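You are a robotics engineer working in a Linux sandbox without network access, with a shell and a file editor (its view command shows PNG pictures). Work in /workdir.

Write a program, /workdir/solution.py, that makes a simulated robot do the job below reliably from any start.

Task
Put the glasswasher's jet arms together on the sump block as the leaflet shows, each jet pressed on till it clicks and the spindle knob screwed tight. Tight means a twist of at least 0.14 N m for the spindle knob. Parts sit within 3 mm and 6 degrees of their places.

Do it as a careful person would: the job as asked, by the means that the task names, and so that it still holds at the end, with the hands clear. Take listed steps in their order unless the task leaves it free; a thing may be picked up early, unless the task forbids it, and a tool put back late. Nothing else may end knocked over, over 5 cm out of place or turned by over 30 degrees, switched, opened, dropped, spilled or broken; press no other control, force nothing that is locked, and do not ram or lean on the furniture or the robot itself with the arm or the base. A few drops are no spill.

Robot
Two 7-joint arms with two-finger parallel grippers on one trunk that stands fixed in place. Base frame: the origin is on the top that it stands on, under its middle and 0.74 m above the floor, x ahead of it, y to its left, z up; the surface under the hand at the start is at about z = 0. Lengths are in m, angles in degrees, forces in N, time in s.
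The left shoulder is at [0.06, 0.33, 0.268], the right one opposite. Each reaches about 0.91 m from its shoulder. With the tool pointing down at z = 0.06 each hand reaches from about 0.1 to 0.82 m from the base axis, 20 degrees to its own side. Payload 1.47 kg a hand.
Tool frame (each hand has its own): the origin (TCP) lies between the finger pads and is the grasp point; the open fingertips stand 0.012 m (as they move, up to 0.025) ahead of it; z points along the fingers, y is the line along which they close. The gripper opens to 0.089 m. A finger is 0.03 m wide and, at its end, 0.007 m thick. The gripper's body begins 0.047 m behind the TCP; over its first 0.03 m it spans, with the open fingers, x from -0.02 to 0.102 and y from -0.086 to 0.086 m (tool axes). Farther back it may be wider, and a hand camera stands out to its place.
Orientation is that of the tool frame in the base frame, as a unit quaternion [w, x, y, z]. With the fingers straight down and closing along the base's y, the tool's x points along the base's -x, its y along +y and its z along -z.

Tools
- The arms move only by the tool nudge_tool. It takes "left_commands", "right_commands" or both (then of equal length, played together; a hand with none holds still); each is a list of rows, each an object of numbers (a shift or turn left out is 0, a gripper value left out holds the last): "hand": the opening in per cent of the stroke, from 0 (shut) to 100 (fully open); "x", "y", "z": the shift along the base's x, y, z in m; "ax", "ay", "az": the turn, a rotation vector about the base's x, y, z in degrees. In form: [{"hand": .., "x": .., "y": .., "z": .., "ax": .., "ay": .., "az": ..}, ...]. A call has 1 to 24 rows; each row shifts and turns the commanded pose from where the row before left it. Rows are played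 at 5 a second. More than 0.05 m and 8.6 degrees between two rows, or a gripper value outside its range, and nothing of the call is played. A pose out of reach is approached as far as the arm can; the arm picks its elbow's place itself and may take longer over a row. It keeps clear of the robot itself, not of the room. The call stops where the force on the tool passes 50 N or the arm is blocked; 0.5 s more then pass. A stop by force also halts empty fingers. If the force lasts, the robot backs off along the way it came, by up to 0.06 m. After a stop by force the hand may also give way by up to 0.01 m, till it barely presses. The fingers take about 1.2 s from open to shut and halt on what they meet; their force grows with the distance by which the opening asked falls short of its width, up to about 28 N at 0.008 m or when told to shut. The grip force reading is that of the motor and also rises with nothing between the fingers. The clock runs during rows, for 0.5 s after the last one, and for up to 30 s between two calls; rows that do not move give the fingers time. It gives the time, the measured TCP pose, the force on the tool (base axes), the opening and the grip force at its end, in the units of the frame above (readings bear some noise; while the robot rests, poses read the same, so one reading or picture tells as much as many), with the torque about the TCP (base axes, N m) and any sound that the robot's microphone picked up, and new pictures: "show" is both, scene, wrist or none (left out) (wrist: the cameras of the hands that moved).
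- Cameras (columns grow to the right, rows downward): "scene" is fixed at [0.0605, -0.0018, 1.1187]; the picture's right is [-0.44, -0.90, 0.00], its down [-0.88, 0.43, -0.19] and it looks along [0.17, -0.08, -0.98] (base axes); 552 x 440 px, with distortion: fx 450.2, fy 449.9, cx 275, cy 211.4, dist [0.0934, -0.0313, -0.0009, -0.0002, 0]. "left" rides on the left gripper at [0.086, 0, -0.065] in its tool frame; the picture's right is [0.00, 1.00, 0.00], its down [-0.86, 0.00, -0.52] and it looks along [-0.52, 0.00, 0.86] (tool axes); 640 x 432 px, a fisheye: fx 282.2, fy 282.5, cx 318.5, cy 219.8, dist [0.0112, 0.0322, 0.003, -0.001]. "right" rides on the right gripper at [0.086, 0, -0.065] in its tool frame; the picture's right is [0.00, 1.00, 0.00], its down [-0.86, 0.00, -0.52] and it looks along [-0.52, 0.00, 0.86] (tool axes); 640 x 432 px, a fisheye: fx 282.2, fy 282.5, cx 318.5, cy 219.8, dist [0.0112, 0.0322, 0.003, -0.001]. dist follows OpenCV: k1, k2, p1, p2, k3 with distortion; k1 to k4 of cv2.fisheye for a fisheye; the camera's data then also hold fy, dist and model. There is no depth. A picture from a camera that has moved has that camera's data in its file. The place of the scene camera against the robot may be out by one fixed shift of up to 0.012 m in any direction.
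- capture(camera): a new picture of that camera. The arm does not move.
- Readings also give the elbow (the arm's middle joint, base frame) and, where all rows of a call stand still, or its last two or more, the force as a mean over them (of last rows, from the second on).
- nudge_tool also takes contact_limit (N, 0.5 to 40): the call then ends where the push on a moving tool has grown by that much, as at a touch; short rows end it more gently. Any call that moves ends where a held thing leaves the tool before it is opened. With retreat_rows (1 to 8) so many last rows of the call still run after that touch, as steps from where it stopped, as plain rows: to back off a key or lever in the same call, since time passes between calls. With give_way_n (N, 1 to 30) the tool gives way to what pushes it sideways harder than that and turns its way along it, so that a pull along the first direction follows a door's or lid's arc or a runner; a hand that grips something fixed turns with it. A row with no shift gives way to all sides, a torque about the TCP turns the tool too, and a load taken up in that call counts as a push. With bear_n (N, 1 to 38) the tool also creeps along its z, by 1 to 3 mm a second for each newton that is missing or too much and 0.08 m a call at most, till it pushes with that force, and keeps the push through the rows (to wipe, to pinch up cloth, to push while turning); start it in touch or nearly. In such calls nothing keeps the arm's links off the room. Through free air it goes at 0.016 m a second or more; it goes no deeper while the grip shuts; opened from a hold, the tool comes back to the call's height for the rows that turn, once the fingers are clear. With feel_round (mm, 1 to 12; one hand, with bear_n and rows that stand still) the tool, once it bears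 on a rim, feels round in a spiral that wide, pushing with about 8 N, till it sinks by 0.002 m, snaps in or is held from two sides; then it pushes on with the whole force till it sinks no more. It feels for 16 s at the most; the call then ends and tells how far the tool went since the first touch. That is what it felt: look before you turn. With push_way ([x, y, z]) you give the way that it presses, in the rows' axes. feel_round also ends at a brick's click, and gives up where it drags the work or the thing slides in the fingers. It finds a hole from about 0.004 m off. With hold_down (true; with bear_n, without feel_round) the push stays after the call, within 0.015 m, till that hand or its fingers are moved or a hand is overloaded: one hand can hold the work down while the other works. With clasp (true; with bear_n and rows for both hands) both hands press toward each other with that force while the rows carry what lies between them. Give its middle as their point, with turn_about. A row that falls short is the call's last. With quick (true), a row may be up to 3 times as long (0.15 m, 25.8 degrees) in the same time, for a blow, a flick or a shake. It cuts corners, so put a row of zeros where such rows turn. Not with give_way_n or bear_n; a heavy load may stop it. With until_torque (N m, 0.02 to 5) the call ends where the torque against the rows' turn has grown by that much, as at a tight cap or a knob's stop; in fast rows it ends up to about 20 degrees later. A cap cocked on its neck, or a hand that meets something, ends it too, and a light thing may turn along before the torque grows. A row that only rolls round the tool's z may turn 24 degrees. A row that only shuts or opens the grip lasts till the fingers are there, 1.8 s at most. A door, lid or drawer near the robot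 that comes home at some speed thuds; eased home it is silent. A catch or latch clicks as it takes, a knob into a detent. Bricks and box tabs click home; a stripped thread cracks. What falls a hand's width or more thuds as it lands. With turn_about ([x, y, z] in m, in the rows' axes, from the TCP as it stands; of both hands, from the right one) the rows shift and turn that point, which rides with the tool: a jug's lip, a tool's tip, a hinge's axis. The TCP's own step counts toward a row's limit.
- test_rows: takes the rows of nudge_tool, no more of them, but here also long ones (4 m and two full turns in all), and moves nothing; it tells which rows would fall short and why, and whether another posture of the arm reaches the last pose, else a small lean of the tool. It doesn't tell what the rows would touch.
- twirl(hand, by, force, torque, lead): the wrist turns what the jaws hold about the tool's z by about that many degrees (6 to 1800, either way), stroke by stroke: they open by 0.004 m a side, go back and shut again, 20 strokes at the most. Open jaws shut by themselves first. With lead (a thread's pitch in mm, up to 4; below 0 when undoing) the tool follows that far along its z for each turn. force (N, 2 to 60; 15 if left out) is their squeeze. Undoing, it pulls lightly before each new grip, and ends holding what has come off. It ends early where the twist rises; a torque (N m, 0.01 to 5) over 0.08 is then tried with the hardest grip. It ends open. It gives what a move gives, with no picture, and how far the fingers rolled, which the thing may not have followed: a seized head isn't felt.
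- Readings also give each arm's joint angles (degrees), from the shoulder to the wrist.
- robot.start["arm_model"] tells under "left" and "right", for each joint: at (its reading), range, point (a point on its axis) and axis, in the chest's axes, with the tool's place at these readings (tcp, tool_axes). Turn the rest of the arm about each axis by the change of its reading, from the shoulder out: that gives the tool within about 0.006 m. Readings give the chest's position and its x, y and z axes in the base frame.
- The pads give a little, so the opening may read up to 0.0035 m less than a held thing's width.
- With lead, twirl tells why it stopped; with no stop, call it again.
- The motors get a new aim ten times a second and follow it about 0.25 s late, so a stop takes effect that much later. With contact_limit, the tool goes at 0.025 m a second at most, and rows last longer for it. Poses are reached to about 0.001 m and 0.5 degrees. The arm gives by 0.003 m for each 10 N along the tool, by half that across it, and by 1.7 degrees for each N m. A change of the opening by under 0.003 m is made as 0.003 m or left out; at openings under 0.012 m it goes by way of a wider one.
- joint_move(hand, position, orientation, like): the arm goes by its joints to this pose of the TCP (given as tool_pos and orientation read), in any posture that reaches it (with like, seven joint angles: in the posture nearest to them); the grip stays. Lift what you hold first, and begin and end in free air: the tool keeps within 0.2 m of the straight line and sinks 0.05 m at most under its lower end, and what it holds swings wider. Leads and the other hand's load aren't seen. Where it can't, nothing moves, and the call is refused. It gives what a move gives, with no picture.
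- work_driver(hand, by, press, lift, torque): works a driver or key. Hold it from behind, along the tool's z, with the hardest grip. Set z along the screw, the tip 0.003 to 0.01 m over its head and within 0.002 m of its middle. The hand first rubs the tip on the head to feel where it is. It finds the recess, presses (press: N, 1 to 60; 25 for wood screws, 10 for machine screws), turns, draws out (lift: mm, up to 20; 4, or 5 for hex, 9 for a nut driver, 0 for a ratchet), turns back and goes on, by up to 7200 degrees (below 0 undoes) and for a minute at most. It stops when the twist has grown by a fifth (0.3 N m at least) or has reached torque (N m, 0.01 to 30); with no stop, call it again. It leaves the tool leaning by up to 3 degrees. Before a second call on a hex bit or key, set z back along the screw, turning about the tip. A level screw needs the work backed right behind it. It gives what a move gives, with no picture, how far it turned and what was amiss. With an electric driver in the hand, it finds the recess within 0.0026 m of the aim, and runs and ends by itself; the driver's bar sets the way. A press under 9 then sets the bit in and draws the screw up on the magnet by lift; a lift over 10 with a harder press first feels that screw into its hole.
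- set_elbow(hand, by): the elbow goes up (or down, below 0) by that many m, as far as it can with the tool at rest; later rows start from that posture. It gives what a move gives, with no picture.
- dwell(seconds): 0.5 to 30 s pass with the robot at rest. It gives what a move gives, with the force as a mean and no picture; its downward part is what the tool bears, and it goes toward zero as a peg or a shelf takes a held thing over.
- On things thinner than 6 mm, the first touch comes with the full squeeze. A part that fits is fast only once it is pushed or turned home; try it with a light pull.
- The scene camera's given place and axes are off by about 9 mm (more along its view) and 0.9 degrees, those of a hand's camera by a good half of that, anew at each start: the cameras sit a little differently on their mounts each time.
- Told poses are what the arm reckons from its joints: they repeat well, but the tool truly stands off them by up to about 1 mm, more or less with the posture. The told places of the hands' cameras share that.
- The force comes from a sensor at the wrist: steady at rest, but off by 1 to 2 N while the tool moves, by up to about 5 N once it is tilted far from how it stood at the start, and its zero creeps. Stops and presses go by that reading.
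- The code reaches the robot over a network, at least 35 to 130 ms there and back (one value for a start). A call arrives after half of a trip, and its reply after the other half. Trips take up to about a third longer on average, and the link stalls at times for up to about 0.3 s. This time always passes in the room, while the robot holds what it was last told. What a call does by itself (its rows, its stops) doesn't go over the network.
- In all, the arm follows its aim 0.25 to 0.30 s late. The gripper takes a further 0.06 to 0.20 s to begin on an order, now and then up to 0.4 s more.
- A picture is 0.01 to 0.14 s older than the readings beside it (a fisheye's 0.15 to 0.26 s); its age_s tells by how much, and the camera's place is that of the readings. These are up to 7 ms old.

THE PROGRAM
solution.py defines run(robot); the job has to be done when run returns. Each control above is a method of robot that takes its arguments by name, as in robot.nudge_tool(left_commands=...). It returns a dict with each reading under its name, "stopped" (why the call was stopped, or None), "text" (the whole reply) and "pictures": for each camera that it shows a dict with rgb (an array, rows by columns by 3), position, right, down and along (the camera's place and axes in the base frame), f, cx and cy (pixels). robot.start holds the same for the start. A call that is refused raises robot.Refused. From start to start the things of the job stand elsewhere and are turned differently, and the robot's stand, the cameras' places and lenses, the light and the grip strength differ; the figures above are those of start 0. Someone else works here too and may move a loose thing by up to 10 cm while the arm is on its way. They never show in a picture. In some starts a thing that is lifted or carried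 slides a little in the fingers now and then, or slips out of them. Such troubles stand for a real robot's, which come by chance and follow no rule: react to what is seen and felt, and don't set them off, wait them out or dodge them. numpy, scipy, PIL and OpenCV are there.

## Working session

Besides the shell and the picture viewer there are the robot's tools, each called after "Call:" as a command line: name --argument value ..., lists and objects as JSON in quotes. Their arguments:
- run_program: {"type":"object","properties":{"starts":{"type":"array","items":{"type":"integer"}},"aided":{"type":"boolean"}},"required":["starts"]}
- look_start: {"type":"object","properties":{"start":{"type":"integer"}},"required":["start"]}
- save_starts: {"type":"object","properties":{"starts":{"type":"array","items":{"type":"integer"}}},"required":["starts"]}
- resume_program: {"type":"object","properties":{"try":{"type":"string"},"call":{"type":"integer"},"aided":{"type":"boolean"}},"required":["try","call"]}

Start 0 reads:
time_s: 0.0
left_tool_pos: [0.3784, 0.1036, 0.3166]
left_orientation: [0.001, 0.0, 1.0, 0.0]
left_contact_force: [0.0, 0.0, 0.0]
left_torque: [0.0, 0.0, 0.0]
left_width: 0.0887
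left_grasp_force: 0.1
left_joint angles: [44.3, -17.4, -7.6, 120.0, -2.4, 77.3, -142.5]
left_elbow: [0.0381, 0.3608, 0.563]
right_tool_pos: [0.3914, -0.2471, 0.3109]
right_orientation: [0.0, 0.0, 1.0, 0.0]
right_contact_force: [0.0, 0.0, 0.0]
right_torque: [0.0, 0.0, 0.0]
right_width: 0.0887
right_grasp_force: 0.0
right_joint angles: [74.5, -41.5, -43.4, 127.3, -27.1, 86.0, -138.7]
right_elbow: [0.05, -0.4989, 0.5129]
chest position: [-0.0, -0.0002, 0.2681]
chest axes: [[1.0, 0.0, 0.0], [0.0, 1.0, 0.0], [0.0, 0.0, 1.0]]
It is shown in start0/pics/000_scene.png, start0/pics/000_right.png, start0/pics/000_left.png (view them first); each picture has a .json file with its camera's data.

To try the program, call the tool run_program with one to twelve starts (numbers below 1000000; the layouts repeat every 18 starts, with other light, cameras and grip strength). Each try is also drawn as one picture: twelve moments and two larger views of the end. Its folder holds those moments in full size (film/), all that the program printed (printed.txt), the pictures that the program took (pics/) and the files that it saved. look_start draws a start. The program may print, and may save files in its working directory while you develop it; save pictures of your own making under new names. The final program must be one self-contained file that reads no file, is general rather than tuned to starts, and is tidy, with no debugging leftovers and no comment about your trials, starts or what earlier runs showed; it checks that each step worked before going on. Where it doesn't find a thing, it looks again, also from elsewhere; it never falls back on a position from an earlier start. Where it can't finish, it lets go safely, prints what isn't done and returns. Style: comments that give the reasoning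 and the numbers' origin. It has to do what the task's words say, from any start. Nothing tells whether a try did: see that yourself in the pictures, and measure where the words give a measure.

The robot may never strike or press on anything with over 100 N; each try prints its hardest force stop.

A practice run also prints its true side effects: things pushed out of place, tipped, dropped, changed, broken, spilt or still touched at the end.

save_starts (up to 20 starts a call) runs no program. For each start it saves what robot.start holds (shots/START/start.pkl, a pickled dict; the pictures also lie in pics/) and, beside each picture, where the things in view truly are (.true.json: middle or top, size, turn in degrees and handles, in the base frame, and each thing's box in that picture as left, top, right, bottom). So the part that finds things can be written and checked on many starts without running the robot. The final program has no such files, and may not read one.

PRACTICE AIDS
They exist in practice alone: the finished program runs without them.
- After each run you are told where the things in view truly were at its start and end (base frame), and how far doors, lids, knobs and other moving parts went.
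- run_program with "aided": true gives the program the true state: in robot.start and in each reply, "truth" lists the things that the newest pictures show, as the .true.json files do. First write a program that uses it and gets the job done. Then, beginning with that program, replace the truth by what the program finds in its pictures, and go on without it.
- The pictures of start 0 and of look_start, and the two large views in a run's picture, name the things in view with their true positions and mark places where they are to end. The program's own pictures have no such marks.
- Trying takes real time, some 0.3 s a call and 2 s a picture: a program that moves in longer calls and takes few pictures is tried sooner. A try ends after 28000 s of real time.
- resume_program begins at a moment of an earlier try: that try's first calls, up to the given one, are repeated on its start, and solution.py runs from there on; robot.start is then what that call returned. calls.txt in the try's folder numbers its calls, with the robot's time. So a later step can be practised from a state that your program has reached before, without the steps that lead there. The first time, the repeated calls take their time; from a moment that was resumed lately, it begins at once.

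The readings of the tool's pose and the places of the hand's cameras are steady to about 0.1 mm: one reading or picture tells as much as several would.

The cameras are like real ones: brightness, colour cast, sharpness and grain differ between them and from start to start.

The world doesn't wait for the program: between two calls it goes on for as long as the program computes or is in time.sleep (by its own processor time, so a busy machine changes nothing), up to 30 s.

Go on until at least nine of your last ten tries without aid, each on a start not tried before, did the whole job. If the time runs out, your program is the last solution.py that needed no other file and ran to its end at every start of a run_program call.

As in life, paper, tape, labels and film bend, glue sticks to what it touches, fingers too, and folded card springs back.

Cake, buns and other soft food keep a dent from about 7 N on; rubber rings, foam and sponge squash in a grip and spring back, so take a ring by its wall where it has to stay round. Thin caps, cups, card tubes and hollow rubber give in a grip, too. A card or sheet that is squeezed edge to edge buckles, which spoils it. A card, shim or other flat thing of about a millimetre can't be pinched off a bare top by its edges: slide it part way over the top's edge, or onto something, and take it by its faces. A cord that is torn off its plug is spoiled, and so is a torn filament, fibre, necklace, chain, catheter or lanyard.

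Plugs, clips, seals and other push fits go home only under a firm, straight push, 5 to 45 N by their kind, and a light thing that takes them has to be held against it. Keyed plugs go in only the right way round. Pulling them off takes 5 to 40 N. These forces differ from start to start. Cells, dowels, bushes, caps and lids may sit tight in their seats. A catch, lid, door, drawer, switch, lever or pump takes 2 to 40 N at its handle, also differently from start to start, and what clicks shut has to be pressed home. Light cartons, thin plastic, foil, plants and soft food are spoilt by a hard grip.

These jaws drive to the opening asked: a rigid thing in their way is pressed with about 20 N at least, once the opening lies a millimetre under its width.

```bash
cd /workdir; ls -laR . | head -50; for f in start0/pics/*.json; do echo $f; cat $f; echo; done; nproc; free -g; python3 -V; pip list 2>/dev/null
```

```text
.:
total 16
drwxr-xr-x  4 agent agent 4096 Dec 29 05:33 .
drwxr-xr-x 22 root  root  4096 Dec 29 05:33 ..
drwxr-xr-x  2 agent agent 4096 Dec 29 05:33 pics
drwxr-xr-x  3 agent agent 4096 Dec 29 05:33 start0

./pics:
total 8
drwxr-xr-x 2 agent agent 4096 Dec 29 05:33 .
drwxr-xr-x 4 agent agent 4096 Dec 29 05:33 ..

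./start0:
total 12
drwxr-xr-x 3 agent agent 4096 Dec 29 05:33 .
drwxr-xr-x 4 agent agent 4096 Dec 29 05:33 ..
drwxr-xr-x 2 agent agent 4096 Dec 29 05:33 pics

./start0/pics:
total 1092
drwxr-xr-x 2 agent agent   4096 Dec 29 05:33 .
drwxr-xr-x 3 agent agent   4096 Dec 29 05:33 ..
-rw-r--r-- 1 agent agent    266 Jan  1  1970 000_left.json
-rw-r--r-- 1 agent agent 404313 Jan  1  1970 000_left.png
-rw-r--r-- 1 agent agent    272 Jan  1  1970 000_right.json
-rw-r--r-- 1 agent agent 331495 Jan  1  1970 000_right.png
-rw-r--r-- 1 agent agent    280 Jan  1  1970 000_scene.json
-rw-r--r-- 1 agent agent 359803 Jan  1  1970 000_scene.png
start0/pics/000_left.json
{"position": [0.2924, 0.1032, 0.3812], "right": [-0.0001, 1.0, 0.0002], "down": [0.8559, 0.0, 0.5172], "along": [0.5172, 0.0001, -0.8559], "f": 282.2, "cx": 318.5, "cy": 219.8, "fy": 282.5, "dist": [0.0112, 0.0322, 0.003, -0.001], "model": "fisheye", "age_s": 0.212}
start0/pics/000_right.json
{"position": [0.3056, -0.2475, 0.3748], "right": [-0.0001, 1.0, -0.0002], "down": [0.8567, 0.0003, 0.5159], "along": [0.5159, -0.0002, -0.8567], "f": 282.2, "cx": 318.5, "cy": 219.8, "fy": 282.5, "dist": [0.0112, 0.0322, 0.003, -0.001], "model": "fisheye", "age_s": 0.231}
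start0/pics/000_scene.json
{"position": [0.0605, -0.0018, 1.1187], "right": [-0.4384, -0.8988, 0.0], "down": [-0.8832, 0.4308, -0.1851], "along": [0.1664, -0.0812, -0.9827], "f": 450.2, "cx": 275.0, "cy": 211.4, "fy": 449.9, "dist": [0.0934, -0.0313, -0.0009, -0.0002, 0], "model": "radial", "age_s": 0.076}
2
               total        used        free      shared  buff/cache   available
Mem:               3           0           3           0           0           3
Swap:              0           0           0
Python 3.13.15
```

View /workdir/start0/pics/000_scene.png

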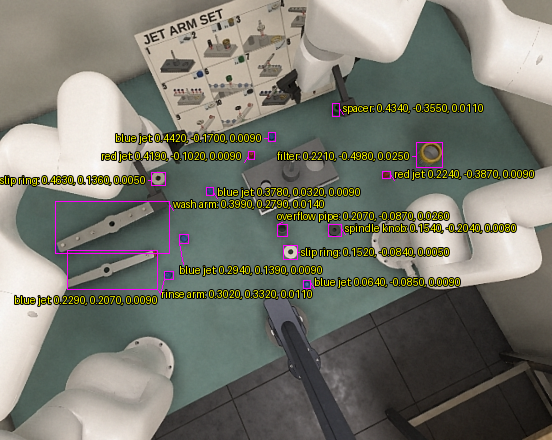

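View /workdir/start0/pics/000_right.png

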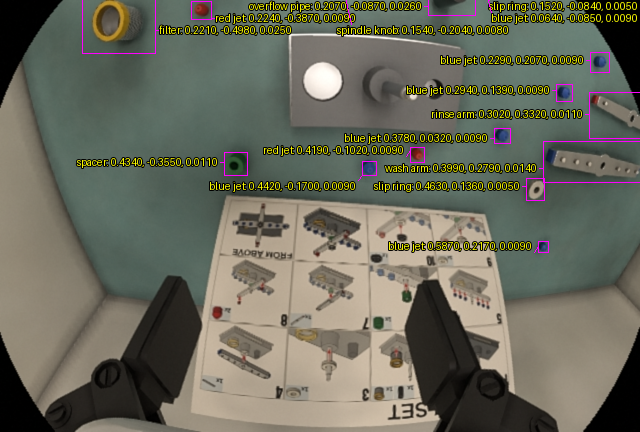

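View /workdir/start0/pics/000_left.png

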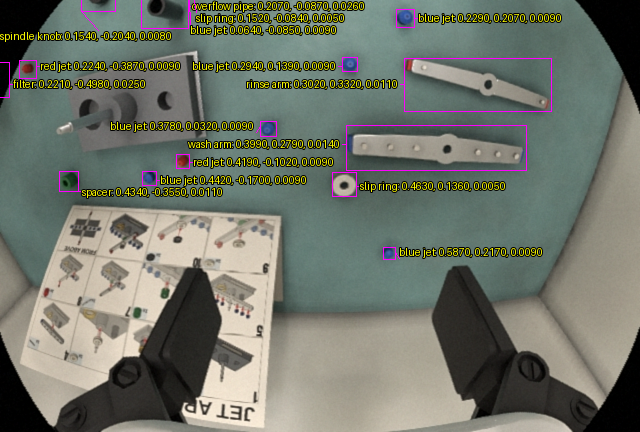

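Call:
save_starts --starts '[0,1,2,3,4,5,6,7,8,9,10,11,12,13,14,15,16,17]'

```text
shots/0: start.pkl, pics/000_scene.true.json, pics/000_right.true.json, pics/000_left.true.json
shots/1: start.pkl, pics/000_scene.true.json, pics/000_right.true.json, pics/000_left.true.json
shots/2: start.pkl, pics/000_scene.true.json, pics/000_right.true.json, pics/000_left.true.json
shots/3: start.pkl, pics/000_scene.true.json, pics/000_right.true.json, pics/000_left.true.json
shots/4: start.pkl, pics/000_scene.true.json, pics/000_right.true.json, pics/000_left.true.json
shots/5: start.pkl, pics/000_scene.true.json, pics/000_right.true.json, pics/000_left.true.json
shots/6: start.pkl, pics/000_scene.true.json, pics/000_right.true.json, pics/000_left.true.json
shots/7: start.pkl, pics/000_scene.true.json, pics/000_right.true.json, pics/000_left.true.json
shots/8: start.pkl, pics/000_scene.true.json, pics/000_right.true.json, pics/000_left.true.json
shots/9: start.pkl, pics/000_scene.true.json, pics/000_right.true.json, pics/000_left.true.json
shots/10: start.pkl, pics/000_scene.true.json, pics/000_right.true.json, pics/000_left.true.json
shots/11: start.pkl, pics/000_scene.true.json, pics/000_right.true.json, pics/000_left.true.json
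shots/12: start.pkl, pics/000_scene.true.json, pics/000_right.true.json, pics/000_left.true.json
shots/13: start.pkl, pics/000_scene.true.json, pics/000_right.true.json, pics/000_left.true.json
shots/14: start.pkl, pics/000_scene.true.json, pics/000_right.true.json, pics/000_left.true.json
shots/15: start.pkl, pics/000_scene.true.json, pics/000_right.true.json, pics/000_left.true.json
shots/16: start.pkl, pics/000_scene.true.json, pics/000_right.true.json, pics/000_left.true.json
shots/17: start.pkl, pics/000_scene.true.json, pics/000_right.true.json, pics/000_left.true.json
```

```bash
cd /workdir; python3 -c "
import numpy, scipy, cv2, PIL
print(numpy.__version__, scipy.__version__, cv2.__version__, PIL.__version__)"; python3 -c "import matplotlib; print(matplotlib.__version__)"; python3 -c "import torch"; python3 -c "import sklearn"; which gcc g++ cc
```

```text
2.3.5 1.16.1 4.12.0 12.3.0Traceback (most recent call last):
  File "<string>", line 1, in <module>
    import matplotlib; print(matplotlib.__version__)
    ^^^^^^^^^^^^^^^^^
ModuleNotFoundError: No module named 'matplotlib'
Traceback (most recent call last):
  File "<string>", line 1, in <module>
    import torch
ModuleNotFoundError: No module named 'torch'
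Traceback (most recent call last):
  File "<string>", line 1, in <module>
    import sklearn
ModuleNotFoundError: No module named 'sklearn'
which: no gcc in (/usr/local/sbin:/usr/local/bin:/usr/sbin:/usr/bin:/sbin:/bin)
which: no g++ in (/usr/local/sbin:/usr/local/bin:/usr/sbin:/usr/bin:/sbin:/bin)
which: no cc in (/usr/local/sbin:/usr/local/bin:/usr/sbin:/usr/bin:/sbin:/bin)
```

```bash
cd /workdir; ls -R shots/0; cat shots/0/pics/000_scene.true.json; echo; python3 -c "
import pickle
s=pickle.load(open('shots/0/start.pkl','rb'))
for k,v in s.items():
    if k=='pictures':
        for c,p in v.items():
            print(c,{a:(b if a!='rgb' else b.shape) for a,b in p.items()})
    else: print(k,repr(v))
"
```

```text
shots/0:
pics
start.pkl

shots/0/pics:
000_left.json
000_left.png
000_left.true.json
000_right.json
000_right.png
000_right.true.json
000_scene.json
000_scene.png
000_scene.true.json
{"time_s": 0.0, "things": [{"name": "filter", "centre": [0.221, -0.498, 0.025], "size": [0.05, 0.05, 0.05], "yaw": -133.0, "tilt": 0, "foot_top_z": [0.0, 0.05], "box": [416, 142, 442, 167]}, {"name": "overflow pipe", "centre": [0.207, -0.087, 0.026], "size": [0.024, 0.024, 0.052], "yaw": 68.0, "tilt": 0, "foot_top_z": [0.0, 0.052], "box": [277, 224, 287, 236]}, {"name": "slip ring", "centre": [0.463, 0.136, 0.005], "size": [0.034, 0.034, 0.009], "yaw": -168.0, "tilt": 0, "foot_top_z": [0.0, 0.009], "box": [151, 172, 165, 185]}, {"name": "slip ring", "centre": [0.152, -0.084, 0.005], "size": [0.034, 0.034, 0.009], "yaw": -115.0, "tilt": 0, "foot_top_z": [0.0, 0.009], "box": [283, 245, 297, 259]}, {"name": "wash arm", "centre": [0.399, 0.279, 0.014], "size": [0.28, 0.044, 0.027], "yaw": -90.0, "tilt": 0, "foot_top_z": [0.0, 0.027], "box": [55, 201, 169, 253]}, {"name": "spacer",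 "centre": [0.434, -0.355, 0.011], "size": [0.026, 0.026, 0.022], "yaw": 149.0, "tilt": 0, "foot_top_z": [0.0, 0.022], "box": [332, 103, 339, 116]}, {"name": "rinse arm", "centre": [0.302, 0.332, 0.011], "size": [0.24, 0.032, 0.021], "yaw": -96.0, "tilt": 0, "foot_top_z": [0.0, 0.021], "box": [67, 250, 157, 289]}, {"name": "blue jet", "centre": [0.442, -0.17, 0.009], "size": [0.018, 0.018, 0.017], "yaw": 25.0, "tilt": 0, "foot_top_z": [0.0, 0.017], "box": [268, 132, 275, 141]}, {"name": "blue jet", "centre": [0.378, 0.032, 0.009], "size": [0.018, 0.018, 0.017], "yaw": 113.0, "tilt": 0, "foot_top_z": [0.0, 0.017], "box": [206, 187, 213, 195]}, {"name": "blue jet", "centre": [0.294, 0.139, 0.009], "size": [0.018, 0.018, 0.017], "yaw": 133.0, "tilt": 0, "foot_top_z": [0.0, 0.017], "box": [179, 234, 188, 243]}, {"name": "blue jet", "centre": [0.229, 0.207, 0.009], "size": [0.018, 0.018, 0.017], "yaw": 94.0, "tilt": 0, "foot_top_z": [0.0, 0.017], "box": [164, 271, 173, 279]}, {"name": "blue jet", "centre": [0.064, -0.085, 0.009], "size": [0.018, 0.018, 0.017], "yaw": -17.0, "tilt": 0, "foot_top_z": [0.0, 0.017], "box": [303, 280, 310, 288]}, {"name": "blue jet", "centre": [0.587, 0.217, 0.009], "size": [0.018, 0.018, 0.017], "yaw": 114.0, "tilt": 0, "foot_top_z": [0.0, 0.017]}, {"name": "red jet", "centre": [0.419, -0.102, 0.009], "size": [0.016, 0.016, 0.017], "yaw": 79.0, "tilt": 0, "foot_top_z": [0.0, 0.017], "box": [248, 151, 254, 159]}, {"name": "red jet", "centre": [0.224, -0.387, 0.009], "size": [0.016, 0.016, 0.017], "yaw": -75.0, "tilt": 0, "foot_top_z": [0.0, 0.017], "box": [382, 171, 390, 178]}, {"name": "spindle knob", "centre": [0.154, -0.204, 0.008], "size": [0.029, 0.029, 0.015], "yaw": 27.0, "tilt": 0, "foot_top_z": [0.0, 0.015], "box": [328, 224, 341, 236]}]}
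stopped None
text 'time_s: 0.0\nleft_tool_pos: [0.3784, 0.1036, 0.3166]\nleft_orientation: [0.001, 0.0, 1.0, 0.0]\nleft_contact_force: [0.0, 0.0, 0.0]\nleft_torque: [0.0, 0.0, 0.0]\nleft_width: 0.0887\nleft_grasp_force: 0.1\nleft_joint angles: [44.3, -17.4, -7.6, 120.0, -2.4, 77.3, -142.5]\nleft_elbow: [0.0381, 0.3608, 0.563]\nright_tool_pos: [0.3914, -0.2471, 0.3109]\nright_orientation: [0.0, 0.0, 1.0, 0.0]\nright_contact_force: [0.0, 0.0, 0.0]\nright_torque: [0.0, 0.0, 0.0]\nright_width: 0.0887\nright_grasp_force: 0.0\nright_joint angles: [74.5, -41.5, -43.4, 127.3, -27.1, 86.0, -138.7]\nright_elbow: [0.05, -0.4989, 0.5129]\nchest position: [-0.0, -0.0002, 0.2681]\nchest axes: [[1.0, 0.0, 0.0], [0.0, 1.0, 0.0], [0.0, 0.0, 1.0]]'
time_s 0.0
left_tool_pos [0.3784, 0.1036, 0.3166]
left_orientation [0.001, 0.0, 1.0, 0.0]
left_contact_force [0.0, 0.0, 0.0]
left_torque [0.0, 0.0, 0.0]
left_width 0.0887
left_grasp_force 0.1
left_joint angles [44.3, -17.4, -7.6, 120.0, -2.4, 77.3, -142.5]
left_elbow [0.0381, 0.3608, 0.563]
right_tool_pos [0.3914, -0.2471, 0.3109]
right_orientation [0.0, 0.0, 1.0, 0.0]
right_contact_force [0.0, 0.0, 0.0]
right_torque [0.0, 0.0, 0.0]
right_width 0.0887
right_grasp_force 0.0
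right_joint angles [74.5, -41.5, -43.4, 127.3, -27.1, 86.0, -138.7]
right_elbow [0.05, -0.4989, 0.5129]
chest position [-0.0, -0.0002, 0.2681]
chest axes [[1.0, 0.0, 0.0], [0.0, 1.0, 0.0], [0.0, 0.0, 1.0]]
scene {'position': array([ 0.0605, -0.0018,  1.1187]), 'right': array([-0.4384, -0.8988,  0.    ]), 'down': array([-0.8832,  0.4308, -0.1851]), 'along': array([ 0.1664, -0.0812, -0.9827]), 'f': 450.2, 'cx': 275.0, 'cy': 211.4, 'fy': 449.9, 'dist': array([ 0.0934, -0.0313, -0.0009, -0.0002,  0.    ]), 'model': 'radial', 'age_s': 0.076, 'rgb': (440, 552, 3)}
right {'position': array([ 0.3056, -0.2475,  0.3748]), 'right': array([-1.e-04,  1.e+00, -2.e-04]), 'down': array([8.567e-01, 3.000e-04, 5.159e-01]), 'along': array([ 5.159e-01, -2.000e-04, -8.567e-01]), 'f': 282.2, 'cx': 318.5, 'cy': 219.8, 'fy': 282.5, 'dist': array([ 0.0112,  0.0322,  0.003 , -0.001 ]), 'model': 'fisheye', 'age_s': 0.231, 'rgb': (432, 640, 3)}
left {'position': array([0.2924, 0.1032, 0.3812]), 'right': array([-1.e-04,  1.e+00,  2.e-04]), 'down': array([0.8559, 0.    , 0.5172]), 'along': array([ 5.172e-01,  1.000e-04, -8.559e-01]), 'f': 282.2, 'cx': 318.5, 'cy': 219.8, 'fy': 282.5, 'dist': array([ 0.0112,  0.0322,  0.003 , -0.001 ]), 'model': 'fisheye', 'age_s': 0.212, 'rgb': (432, 640, 3)}
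arm_model {'left': {'at': [44.29, -17.39, -7.57, 119.97, -2.39, 77.28, -142.46], 'range': [[-175.0, 175.0], [-116.0, 118.0], [-175.0, 175.0], [-3.0, 181.0], [-175.0, 175.0], [-95.0, 178.0], [-175.0, 175.0]], 'point': [[0.06, 0.33, 0.0], [0.06, 0.33, 0.0], [-0.0027, 0.3912, 0.2796], [0.0377, 0.3614, 0.2952], [0.3179, 0.1498, 0.2954], [0.3179, 0.1498, 0.2954], [0.3783, 0.1036, 0.1984]], 'axis': [[0.0, 0.0, -1.0], [0.6982, 0.7159, 0.0], [0.214, -0.2087, -0.9543], [0.6021, 0.7974, -0.0394], [-0.7733, 0.5947, 0.2199], [0.6099, 0.7925, 0.0013], [-0.001, -0.0009, 1.0]], 'slides': [False, False, False, False, False, False, False], 'tcp': [0.3784, 0.1037, 0.0486], 'tool_axes': [[-1.0, 0.0008, -0.001], [0.0008, 1.0, 0.0009], [0.001, 0.0009, -1.0]]}, 'right': {'at': [74.47, -41.53, -43.35, 127.26, -27.11, 86.01, -138.71], 'range': [[-175.0, 175.0], [-116.0, 118.0], [-175.0, 175.0], [-3.0, 181.0], [-175.0, 175.0], [-95.0, 178.0], [-175.0, 175.0]], 'point': [[0.06, -0.33, 0.0], [0.06, -0.33, 0.0], [0.008, -0.5172, 0.2194], [0.0504, -0.4993, 0.2447], [0.3341, -0.2974, 0.2897], [0.3341, -0.2974, 0.2897], [0.3912, -0.2472, 0.1927]], 'axis': [[0.0, 0.0, 1.0], [-0.9635, 0.2677, 0.0], [-0.1775, -0.6388, 0.7487], [-0.563, 0.6899, 0.4551], [0.7499, 0.6579, -0.0696], [-0.6594, 0.7518, 0.0006], [-0.0004, 0.0005, -1.0]], 'slides': [False, False, False, False, False, False, False], 'tcp': [0.3912, -0.2471, 0.0429], 'tool_axes': [[-1.0, 0.0006, 0.0004], [0.0006, 1.0, 0.0005], [-0.0004, 0.0005, -1.0]]}}
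```

```bash
cd /workdir; mkdir -p dev view; python3 -c "
import pickle,cv2,numpy as np
ims=[]
for i in range(18):
    s=pickle.load(open(f'shots/{i}/start.pkl','rb'))
    im=s['pictures']['scene']['rgb'][:,:,::-1].copy()
    cv2.putText(im,str(i),(10,30),0,1,(0,0,255),2)
    ims.append(im)
    print(i,s['left_tool_pos'],s['right_tool_pos'],s['chest position'],s['pictures']['scene']['position'],s['pictures']['left']['f'],s['pictures']['left']['rgb'].shape)
for k in range(3):
    cv2.imwrite(f'view/scenes{k}.png',np.vstack([np.hstack(ims[6*k:6*k+3]),np.hstack(ims[6*k+3:6*k+6])]))
"
```

```text
0 [0.3784, 0.1036, 0.3166] [0.3914, -0.2471, 0.3109] [-0.0, -0.0002, 0.2681] [ 0.0605 -0.0018  1.1187] 282.2 (432, 640, 3)
1 [0.5049, -0.0169, 0.2515] [0.3593, -0.4507, 0.3395] [0.0001, 0.0, 0.2679] [-0.1108  0.2496  1.1436] 282.2 (432, 640, 3)
2 [0.4631, 0.0012, 0.3191] [0.3548, -0.2967, 0.359] [0.0002, -0.0, 0.2681] [-0.1312 -0.1254  1.1507] 282.2 (432, 640, 3)
3 [0.3879, 0.0531, 0.3175] [0.3624, -0.4028, 0.3338] [0.0, -0.0002, 0.2681] [ 0.0178 -0.1547  1.1798] 282.2 (432, 640, 3)
4 [0.4616, -0.0326, 0.342] [0.3951, -0.3595, 0.2759] [-0.0002, 0.0001, 0.268] [-0.0918  0.1902  1.0588] 282.2 (432, 640, 3)
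5 [0.3815, 0.0866, 0.3543] [0.3301, -0.2124, 0.3576] [-0.0, 0.0001, 0.2679] [-0.2015 -0.1144  1.0925] 282.2 (432, 640, 3)
6 [0.4626, 0.0114, 0.3537] [0.4797, -0.3734, 0.2822] [0.0001, 0.0001, 0.2678] [-7.4800e-02  5.0000e-04  1.1557e+00] 282.2 (432, 640, 3)
7 [0.3911, 0.0293, 0.3083] [0.4452, -0.407, 0.2646] [-0.0002, 0.0001, 0.2681] [-0.1099  0.0027  1.116 ] 282.2 (432, 640, 3)
8 [0.463, 0.0136, 0.3186] [0.3935, -0.3153, 0.2796] [-0.0002, -0.0, 0.2681] [-0.1274 -0.0288  1.2086] 282.2 (432, 640, 3)
9 [0.5166, 0.1052, 0.2518] [0.3918, -0.2458, 0.3312] [-0.0, -0.0, 0.268] [-0.0073  0.0813  1.0822] 282.2 (432, 640, 3)
10 [0.4623, -0.026, 0.3212] [0.378, -0.4744, 0.3231] [-0.0002, 0.0002, 0.2681] [-0.0911 -0.0082  0.7622] 282.2 (432, 640, 3)
11 [0.4501, 0.1081, 0.28] [0.3668, -0.2831, 0.3366] [-0.0001, 0.0, 0.2679] [-0.1175 -0.1078  1.1007] 282.2 (432, 640, 3)
12 [0.3804, 0.093, 0.2987] [0.3684, -0.2799, 0.329] [-0.0, 0.0, 0.2681] [-0.0494 -0.2214  1.056 ] 282.2 (432, 640, 3)
13 [0.4628, -0.0115, 0.264] [0.1863, -0.7102, 0.251] [-0.0001, -0.0, 0.2679] [-0.0863 -0.0217  0.7681] 282.2 (432, 640, 3)
14 [0.4614, 0.044, 0.2548] [0.3825, -0.4263, 0.3494] [-0.0001, 0.0001, 0.268] [-0.0215 -0.0622  1.1447] 282.2 (432, 640, 3)
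15 [0.4598, -0.0523, 0.2582] [0.3693, -0.4852, 0.3587] [-0.0001, 0.0001, 0.268] [-0.1037  0.173   1.153 ] 282.2 (432, 640, 3)
16 [0.4582, 0.0643, 0.2296] [0.4432, -0.4631, 0.2541] [0.0, 0.0001, 0.2681] [ 0.0242 -0.0542  1.098 ] 282.2 (432, 640, 3)
17 [0.4626, 0.0118, 0.2892] [0.346, -0.4333, 0.345] [-0.0, -0.0002, 0.2682] [-0.1321  0.0541  1.1421] 282.2 (432, 640, 3)
```

View /workdir/view/scenes0.png

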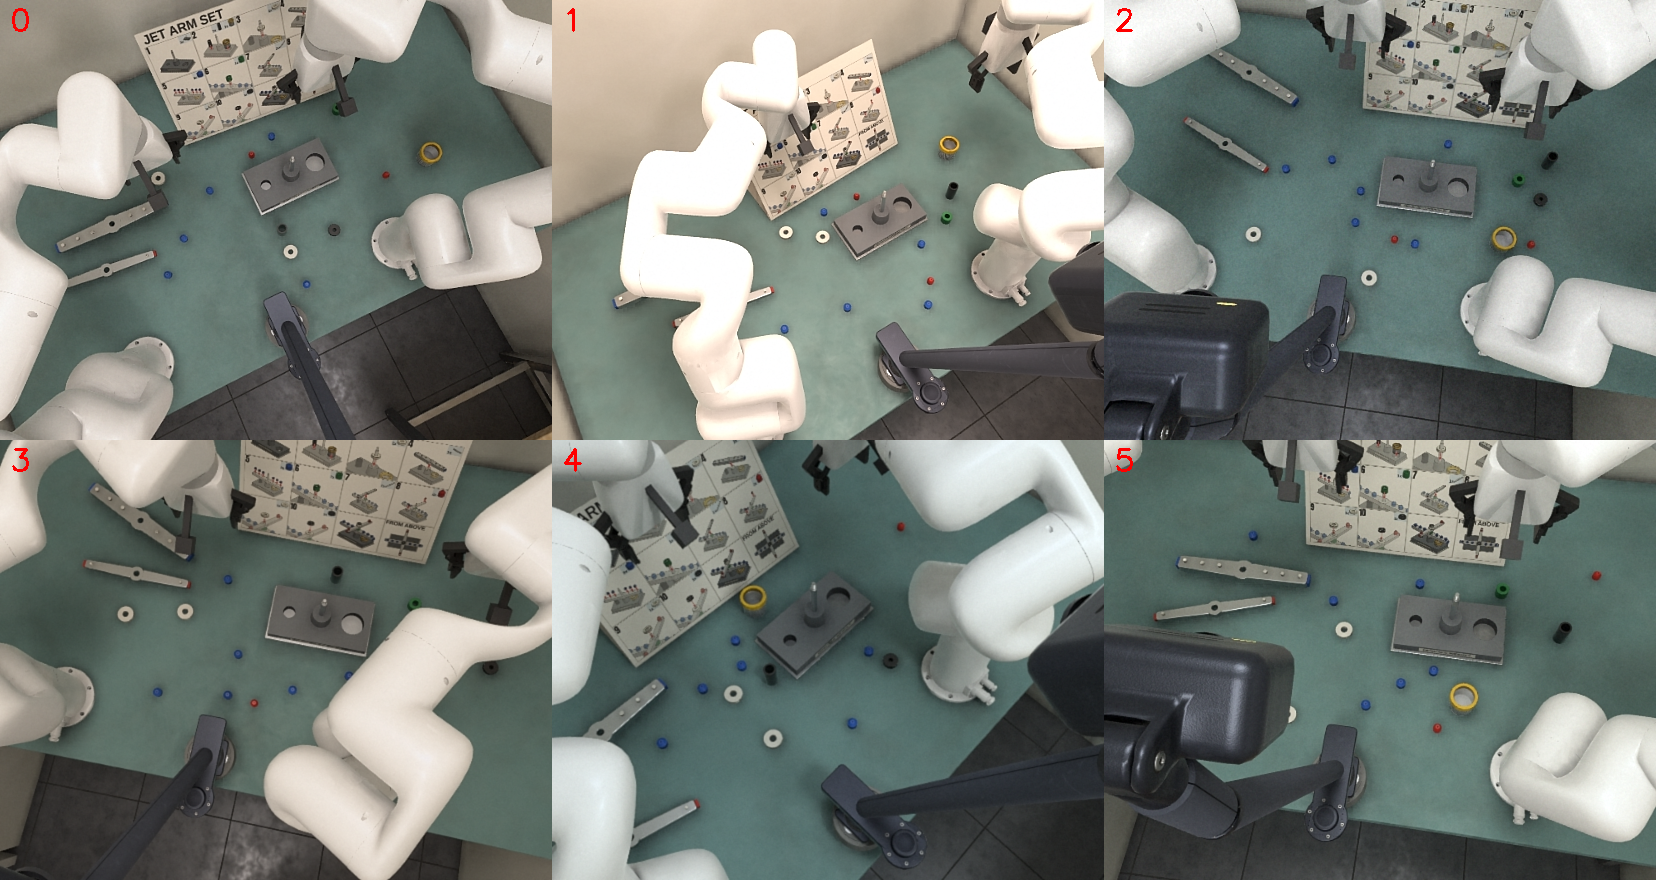

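View /workdir/view/scenes1.png

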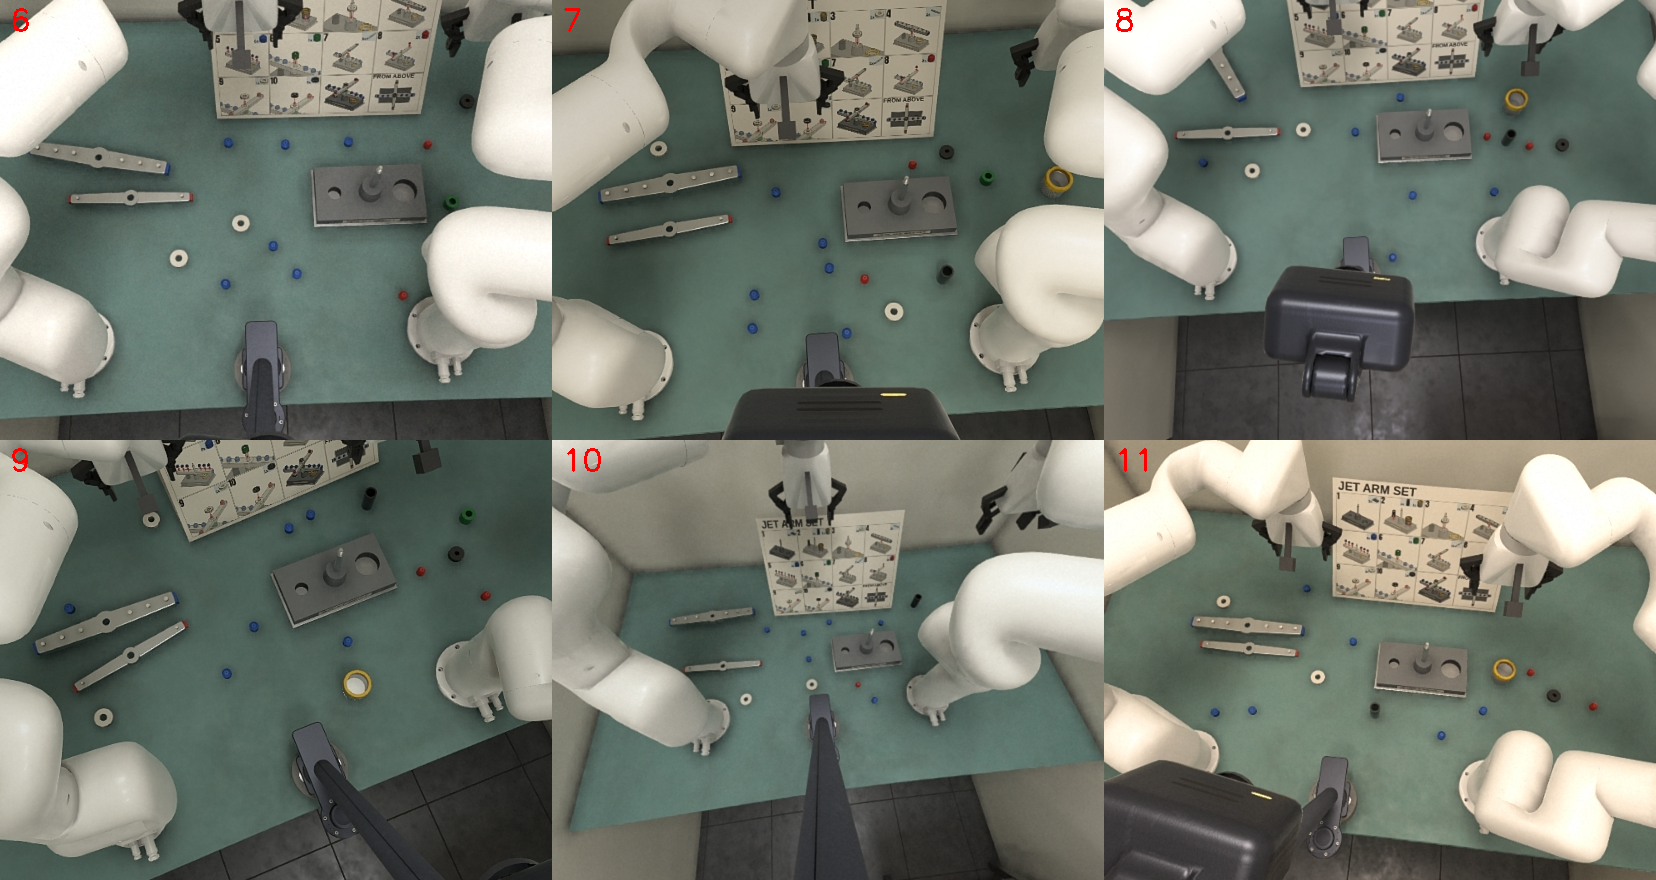

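View /workdir/view/scenes2.png

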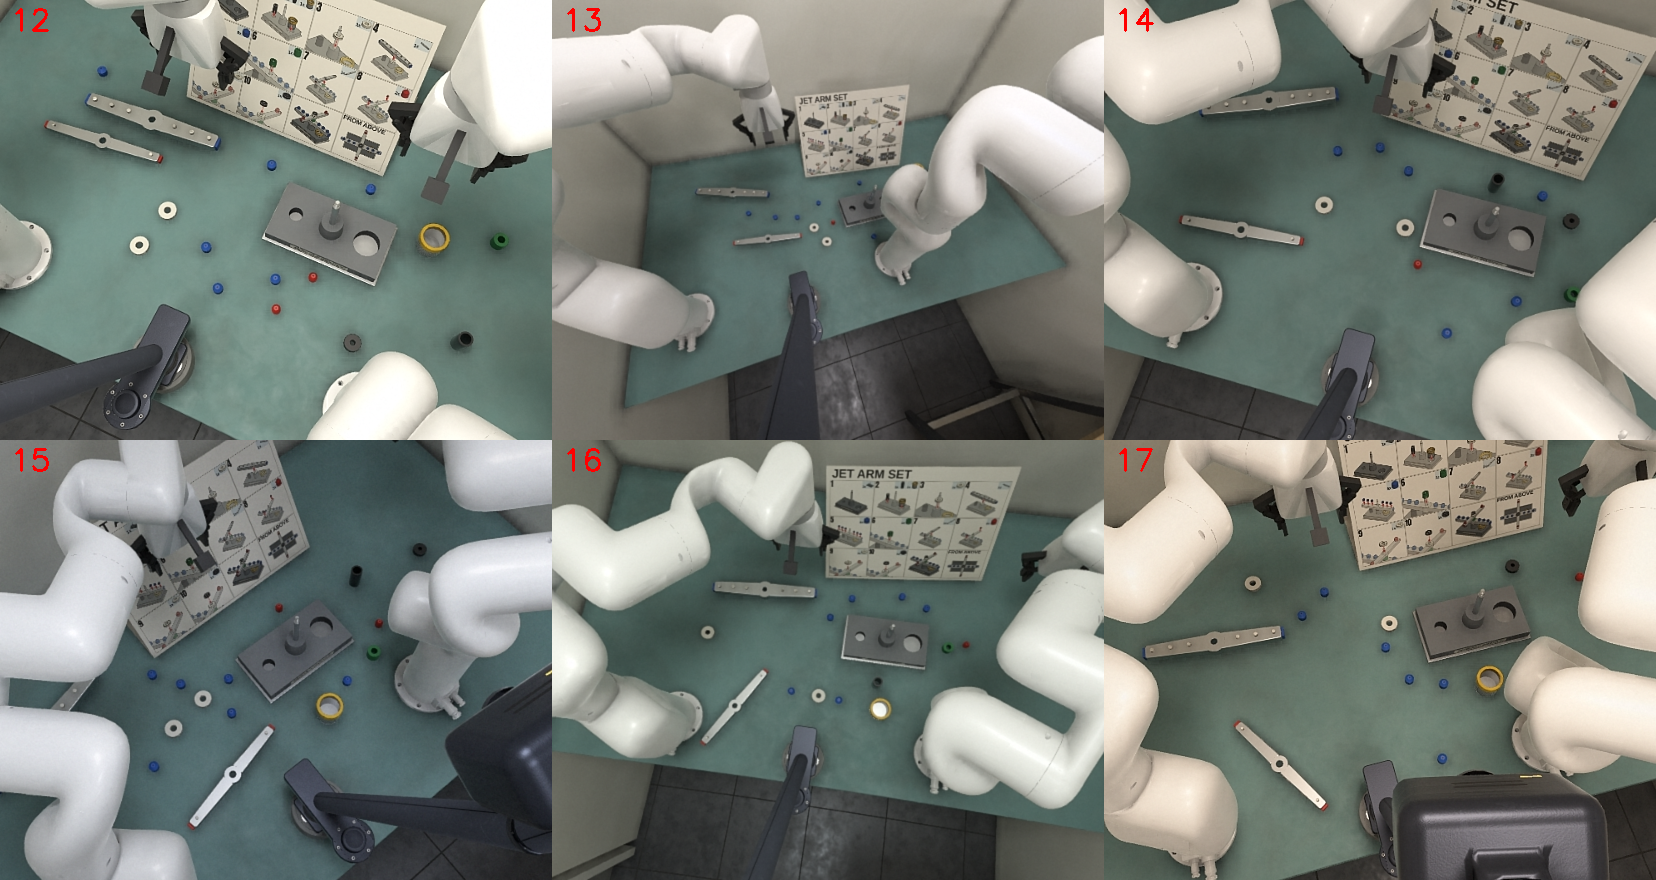

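```bash
cd /workdir; python3 -c "
import json,collections
allp=collections.defaultdict(list)
for i in range(18):
    seen={}
    for c in ['scene','left','right']:
        t=json.load(open(f'shots/{i}/pics/000_{c}.true.json'))
        for th in t['things']:
            seen[(th['name'],tuple(th['centre']))]=th
        ks=[k for k in t if k not in('things','time_s')]
        if ks: print(ks)
    print(i,len(seen),' '.join(f\"{k[0].split()[0][:4]}({k[1][0]:.2f},{k[1][1]:.2f}\"+(f',{v[\"yaw\"]:.0f}' if 'arm' in k[0] else '')+')' for k,v in sorted(seen.items())))
    for k,v in seen.items(): allp[k[0]].append(v)
import numpy as np
for k,v in allp.items():
    c=np.array([t['centre'] for t in v]); print(k,len(v),c.min(0),c.max(0),set(tuple(t['size']) for t in v),set(t['tilt'] for t in v), set(kk for t in v for kk in t))
"
```

```text
0 16 blue(0.06,-0.09) blue(0.23,0.21) blue(0.29,0.14) blue(0.38,0.03) blue(0.44,-0.17) blue(0.59,0.22) filt(0.22,-0.50) over(0.21,-0.09) red(0.22,-0.39) red(0.42,-0.10) rins(0.30,0.33,-96) slip(0.15,-0.08) slip(0.46,0.14) spac(0.43,-0.35) spin(0.15,-0.20) wash(0.40,0.28,-90)
1 16 blue(0.08,-0.14) blue(0.18,0.03) blue(0.21,0.18) blue(0.22,-0.22) blue(0.42,-0.06) filt(0.41,-0.44) jet(0.58,-0.14,-86) over(0.29,-0.37) red(0.13,-0.18) red(0.42,-0.16) rins(0.33,0.27,-101) slip(0.36,-0.02) slip(0.42,0.05) spac(0.24,-0.32) spin(0.17,-0.44) wash(0.46,0.34,-94)
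2 16 blue(0.19,-0.15) blue(0.22,-0.02) blue(0.30,-0.02) blue(0.33,0.16) blue(0.36,0.06) blue(0.44,-0.20) filt(0.21,-0.34) over(0.42,-0.43) red(0.19,-0.11) red(0.22,-0.41) rins(0.37,0.32,65) slip(0.10,-0.06) slip(0.16,0.20) spac(0.37,-0.37) spin(0.33,-0.42) wash(0.56,0.30,64)
3 16 blue(0.11,0.14) blue(0.13,-0.01) blue(0.17,-0.14) blue(0.22,-0.25) blue(0.22,-0.01) blue(0.38,0.05) filt(0.27,-0.35) over(0.43,-0.18) red(0.12,-0.06) red(0.34,-0.41) rins(0.35,0.25,-91) slip(0.26,0.25) slip(0.29,0.12) spac(0.40,-0.36) spin(0.29,-0.53) wash(0.47,0.26,-115)
4 16 blue(0.13,-0.12) blue(0.21,-0.25) blue(0.35,0.15) blue(0.36,-0.05) blue(0.38,0.03) blue(0.41,-0.08) filt(0.44,-0.16) over(0.30,-0.07) red(0.21,-0.47) red(0.36,-0.52) rins(0.26,0.29,72) slip(0.21,0.01) slip(0.33,-0.00) spac(0.22,-0.41) spin(0.16,-0.26) wash(0.44,0.21,-90)
5 16 blue(0.15,-0.03) blue(0.20,-0.09) blue(0.23,-0.15) blue(0.36,0.07) blue(0.42,-0.10) blue(0.49,0.27) filt(0.17,-0.20) over(0.34,-0.38) red(0.12,-0.17) red(0.49,-0.45) rins(0.31,0.31,-73) slip(0.11,0.12) slip(0.30,0.04) spac(0.43,-0.27) spin(0.19,-0.40) wash(0.40,0.27,-91)
6 16 blue(0.16,0.07) blue(0.17,-0.07) blue(0.23,-0.03) blue(0.44,-0.06) blue(0.44,-0.19) blue(0.45,0.06) filt(0.53,-0.54) over(0.22,-0.58) red(0.12,-0.27) red(0.43,-0.35) rins(0.34,0.25,-91) slip(0.21,0.15) slip(0.28,0.03) spac(0.30,-0.38) spin(0.52,-0.44) wash(0.42,0.31,79)
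7 16 blue(0.09,-0.05) blue(0.11,0.12) blue(0.17,0.12) blue(0.21,-0.02) blue(0.27,-0.01) blue(0.38,0.07) filt(0.35,-0.48) over(0.18,-0.24) red(0.19,-0.09) red(0.42,-0.21) rins(0.31,0.28,-83) slip(0.12,-0.14) slip(0.49,0.31) spac(0.38,-0.35) spin(0.44,-0.28) wash(0.41,0.28,-82)
8 16 blue(0.04,-0.08) blue(0.18,-0.32) blue(0.18,-0.13) blue(0.28,0.34) blue(0.34,-0.01) blue(0.43,-0.12) filt(0.39,-0.38) over(0.30,-0.36) red(0.29,-0.41) red(0.32,-0.32) rins(0.35,0.29,-90) slip(0.26,0.23) slip(0.35,0.12) spac(0.12,-0.41) spin(0.29,-0.49) wash(0.56,0.32,28)
9 16 blue(0.20,-0.14) blue(0.23,0.09) blue(0.30,0.01) blue(0.46,-0.13) blue(0.46,0.33) blue(0.47,-0.18) filt(0.12,-0.12) over(0.45,-0.29) red(0.19,-0.42) red(0.28,-0.33) rins(0.33,0.25,-79) slip(0.24,0.33) slip(0.58,0.12) spac(0.35,-0.46) spin(0.28,-0.41) wash(0.41,0.27,-90)
10 16 blue(0.06,-0.17) blue(0.22,0.02) blue(0.32,0.03) blue(0.33,-0.24) blue(0.35,0.15) blue(0.35,-0.06) filt(0.25,-0.44) over(0.39,-0.38) red(0.12,-0.12) red(0.23,-0.52) rins(0.23,0.29,-92) slip(0.11,0.22) slip(0.13,0.02) spac(0.18,-0.56) spin(0.17,-0.44) wash(0.41,0.34,-86)
11 16 blue(0.17,-0.22) blue(0.17,0.30) blue(0.18,0.22) blue(0.24,-0.32) blue(0.38,0.01) blue(0.52,0.15) filt(0.33,-0.36) over(0.20,-0.07) red(0.28,-0.57) red(0.35,-0.43) rins(0.34,0.26,-90) slip(0.28,0.08) slip(0.46,0.35) spac(0.15,-0.39) spin(0.29,-0.48) wash(0.39,0.27,-89)
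12 16 blue(0.15,-0.03) blue(0.20,-0.11) blue(0.21,0.03) blue(0.41,-0.01) blue(0.44,-0.20) blue(0.46,0.38) filt(0.38,-0.34) over(0.23,-0.44) red(0.16,-0.14) red(0.24,-0.17) rins(0.32,0.30,-84) slip(0.16,0.14) slip(0.24,0.12) spac(0.43,-0.45) spin(0.16,-0.28) wash(0.40,0.24,-87)
13 16 blue(0.15,-0.30) blue(0.30,-0.04) blue(0.33,0.04) blue(0.35,-0.13) blue(0.37,0.14) blue(0.40,-0.33) filt(0.38,-0.57) over(0.38,-0.65) red(0.20,-0.48) red(0.25,-0.17) rins(0.24,0.08,82) slip(0.18,-0.12) slip(0.24,-0.09) spac(0.31,-0.62) spin(0.10,-0.46) wash(0.47,0.18,73)
14 16 blue(0.12,-0.15) blue(0.21,-0.26) blue(0.41,0.00) blue(0.41,0.15) blue(0.43,-0.26) blue(0.44,0.07) filt(0.36,-0.46) over(0.42,-0.17) red(0.23,-0.06) red(0.29,-0.54) rins(0.20,0.28,-85) slip(0.29,-0.02) slip(0.30,0.14) spac(0.25,-0.35) spin(0.39,-0.32) wash(0.48,0.31,114)
15 16 blue(0.16,-0.21) blue(0.25,0.01) blue(0.25,0.19) blue(0.31,-0.02) blue(0.36,0.06) blue(0.41,0.09) filt(0.13,-0.14) over(0.32,-0.37) red(0.21,-0.34) red(0.37,-0.20) rins(0.15,0.09,-76) slip(0.29,0.12) slip(0.31,0.04) spac(0.17,-0.29) spin(0.29,-0.53) wash(0.44,0.31,-71)
16 16 blue(0.16,-0.07) blue(0.16,0.06) blue(0.37,-0.01) blue(0.43,-0.27) blue(0.43,-0.07) blue(0.46,-0.20) filt(0.14,-0.17) over(0.21,-0.16) red(0.19,-0.44) red(0.35,-0.38) rins(0.10,0.19,-31) slip(0.16,-0.01) slip(0.29,0.30) spac(0.33,-0.33) spin(0.34,-0.50) wash(0.42,0.17,94)
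17 16 blue(0.07,-0.13) blue(0.21,-0.17) blue(0.24,-0.11) blue(0.32,-0.08) blue(0.43,0.07) blue(0.47,0.01) filt(0.19,-0.26) over(0.32,-0.62) red(0.27,-0.58) red(0.37,-0.53) rins(0.14,0.17,-147) slip(0.37,-0.10) slip(0.53,0.15) spac(0.17,-0.42) spin(0.43,-0.40) wash(0.41,0.25,85)
filter 18 [ 0.115 -0.566  0.025] [ 0.53  -0.121  0.025] {(0.05, 0.05, 0.05)} {0} {'size', 'foot_top_z', 'box', 'name', 'centre', 'yaw', 'tilt'}
overflow pipe 18 [ 0.18  -0.645  0.026] [ 0.45  -0.067  0.026] {(0.024, 0.024, 0.052)} {0} {'size', 'foot_top_z', 'box', 'name', 'centre', 'yaw', 'tilt'}
slip ring 36 [ 0.098 -0.137  0.005] [0.579 0.351 0.005] {(0.034, 0.034, 0.009)} {0} {'size', 'foot_top_z', 'box', 'name', 'centre', 'yaw', 'tilt'}
wash arm 18 [0.394 0.17  0.014] [0.56  0.344 0.014] {(0.28, 0.044, 0.027)} {0} {'size', 'foot_top_z', 'box', 'name', 'centre', 'yaw', 'tilt'}
spacer 18 [ 0.117 -0.623  0.011] [ 0.434 -0.265  0.011] {(0.026, 0.026, 0.022)} {0} {'size', 'foot_top_z', 'box', 'name', 'centre', 'yaw', 'tilt'}
rinse arm 18 [0.105 0.081 0.011] [0.368 0.332 0.011] {(0.24, 0.032, 0.021)} {0} {'size', 'foot_top_z', 'box', 'name', 'centre', 'yaw', 'tilt'}
blue jet 107 [ 0.041 -0.327  0.009] [0.587 0.384 0.009] {(0.018, 0.018, 0.017)} {0} {'size', 'foot_top_z', 'box', 'name', 'centre', 'yaw', 'tilt'}
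red jet 36 [ 0.115 -0.58   0.009] [ 0.49  -0.063  0.009] {(0.016, 0.016, 0.017)} {0} {'size', 'foot_top_z', 'box', 'name', 'centre', 'yaw', 'tilt'}
spindle knob 18 [ 0.103 -0.532  0.008] [ 0.522 -0.204  0.008] {(0.029, 0.029, 0.015)} {0} {'size', 'foot_top_z', 'box', 'name', 'centre', 'yaw', 'tilt'}
jet arm leaflet 1 [ 0.585 -0.135  0.133] [ 0.585 -0.135  0.133] {(0.42, 0.193, 0.265)} {0} {'size', 'foot_top_z', 'box', 'name', 'centre', 'yaw', 'tilt'}
```

Call:
look_start --start 10

```text
time_s: 0.0
left_tool_pos: [0.4623, -0.026, 0.3212]
left_orientation: [0.0, 0.0, 1.0, -0.001]
left_contact_force: [0.0, 0.0, 0.0]
left_torque: [0.0, 0.0, 0.0]
left_width: 0.089
left_grasp_force: 0.1
left_joint angles: [31.2, 11.8, 11.8, 87.3, -2.4, 81.0, -136.8]
left_elbow: [0.1489, 0.2639, 0.5441]
right_tool_pos: [0.378, -0.4744, 0.3231]
right_orientation: [0.0, 0.0, 1.0, 0.0]
right_contact_force: [0.0, 0.0, 0.0]
right_torque: [0.0, 0.0, 0.0]
right_width: 0.089
right_grasp_force: 0.1
right_joint angles: [-61.1, -29.6, 28.3, 125.2, 13.7, 81.6, 141.9]
right_elbow: [0.0309, -0.2259, 0.5461]
chest position: [-0.0002, 0.0002, 0.2681]
chest axes: [[1.0, 0.0, 0.0], [0.0, 1.0, 0.0], [0.0, 0.0, 1.0]]
head pan, tilt: [-6.8, 66.1]
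pictures: runs/002_start10/pics/000_scene.png, runs/002_start10/pics/000_right.png, runs/002_start10/pics/000_left.png
```

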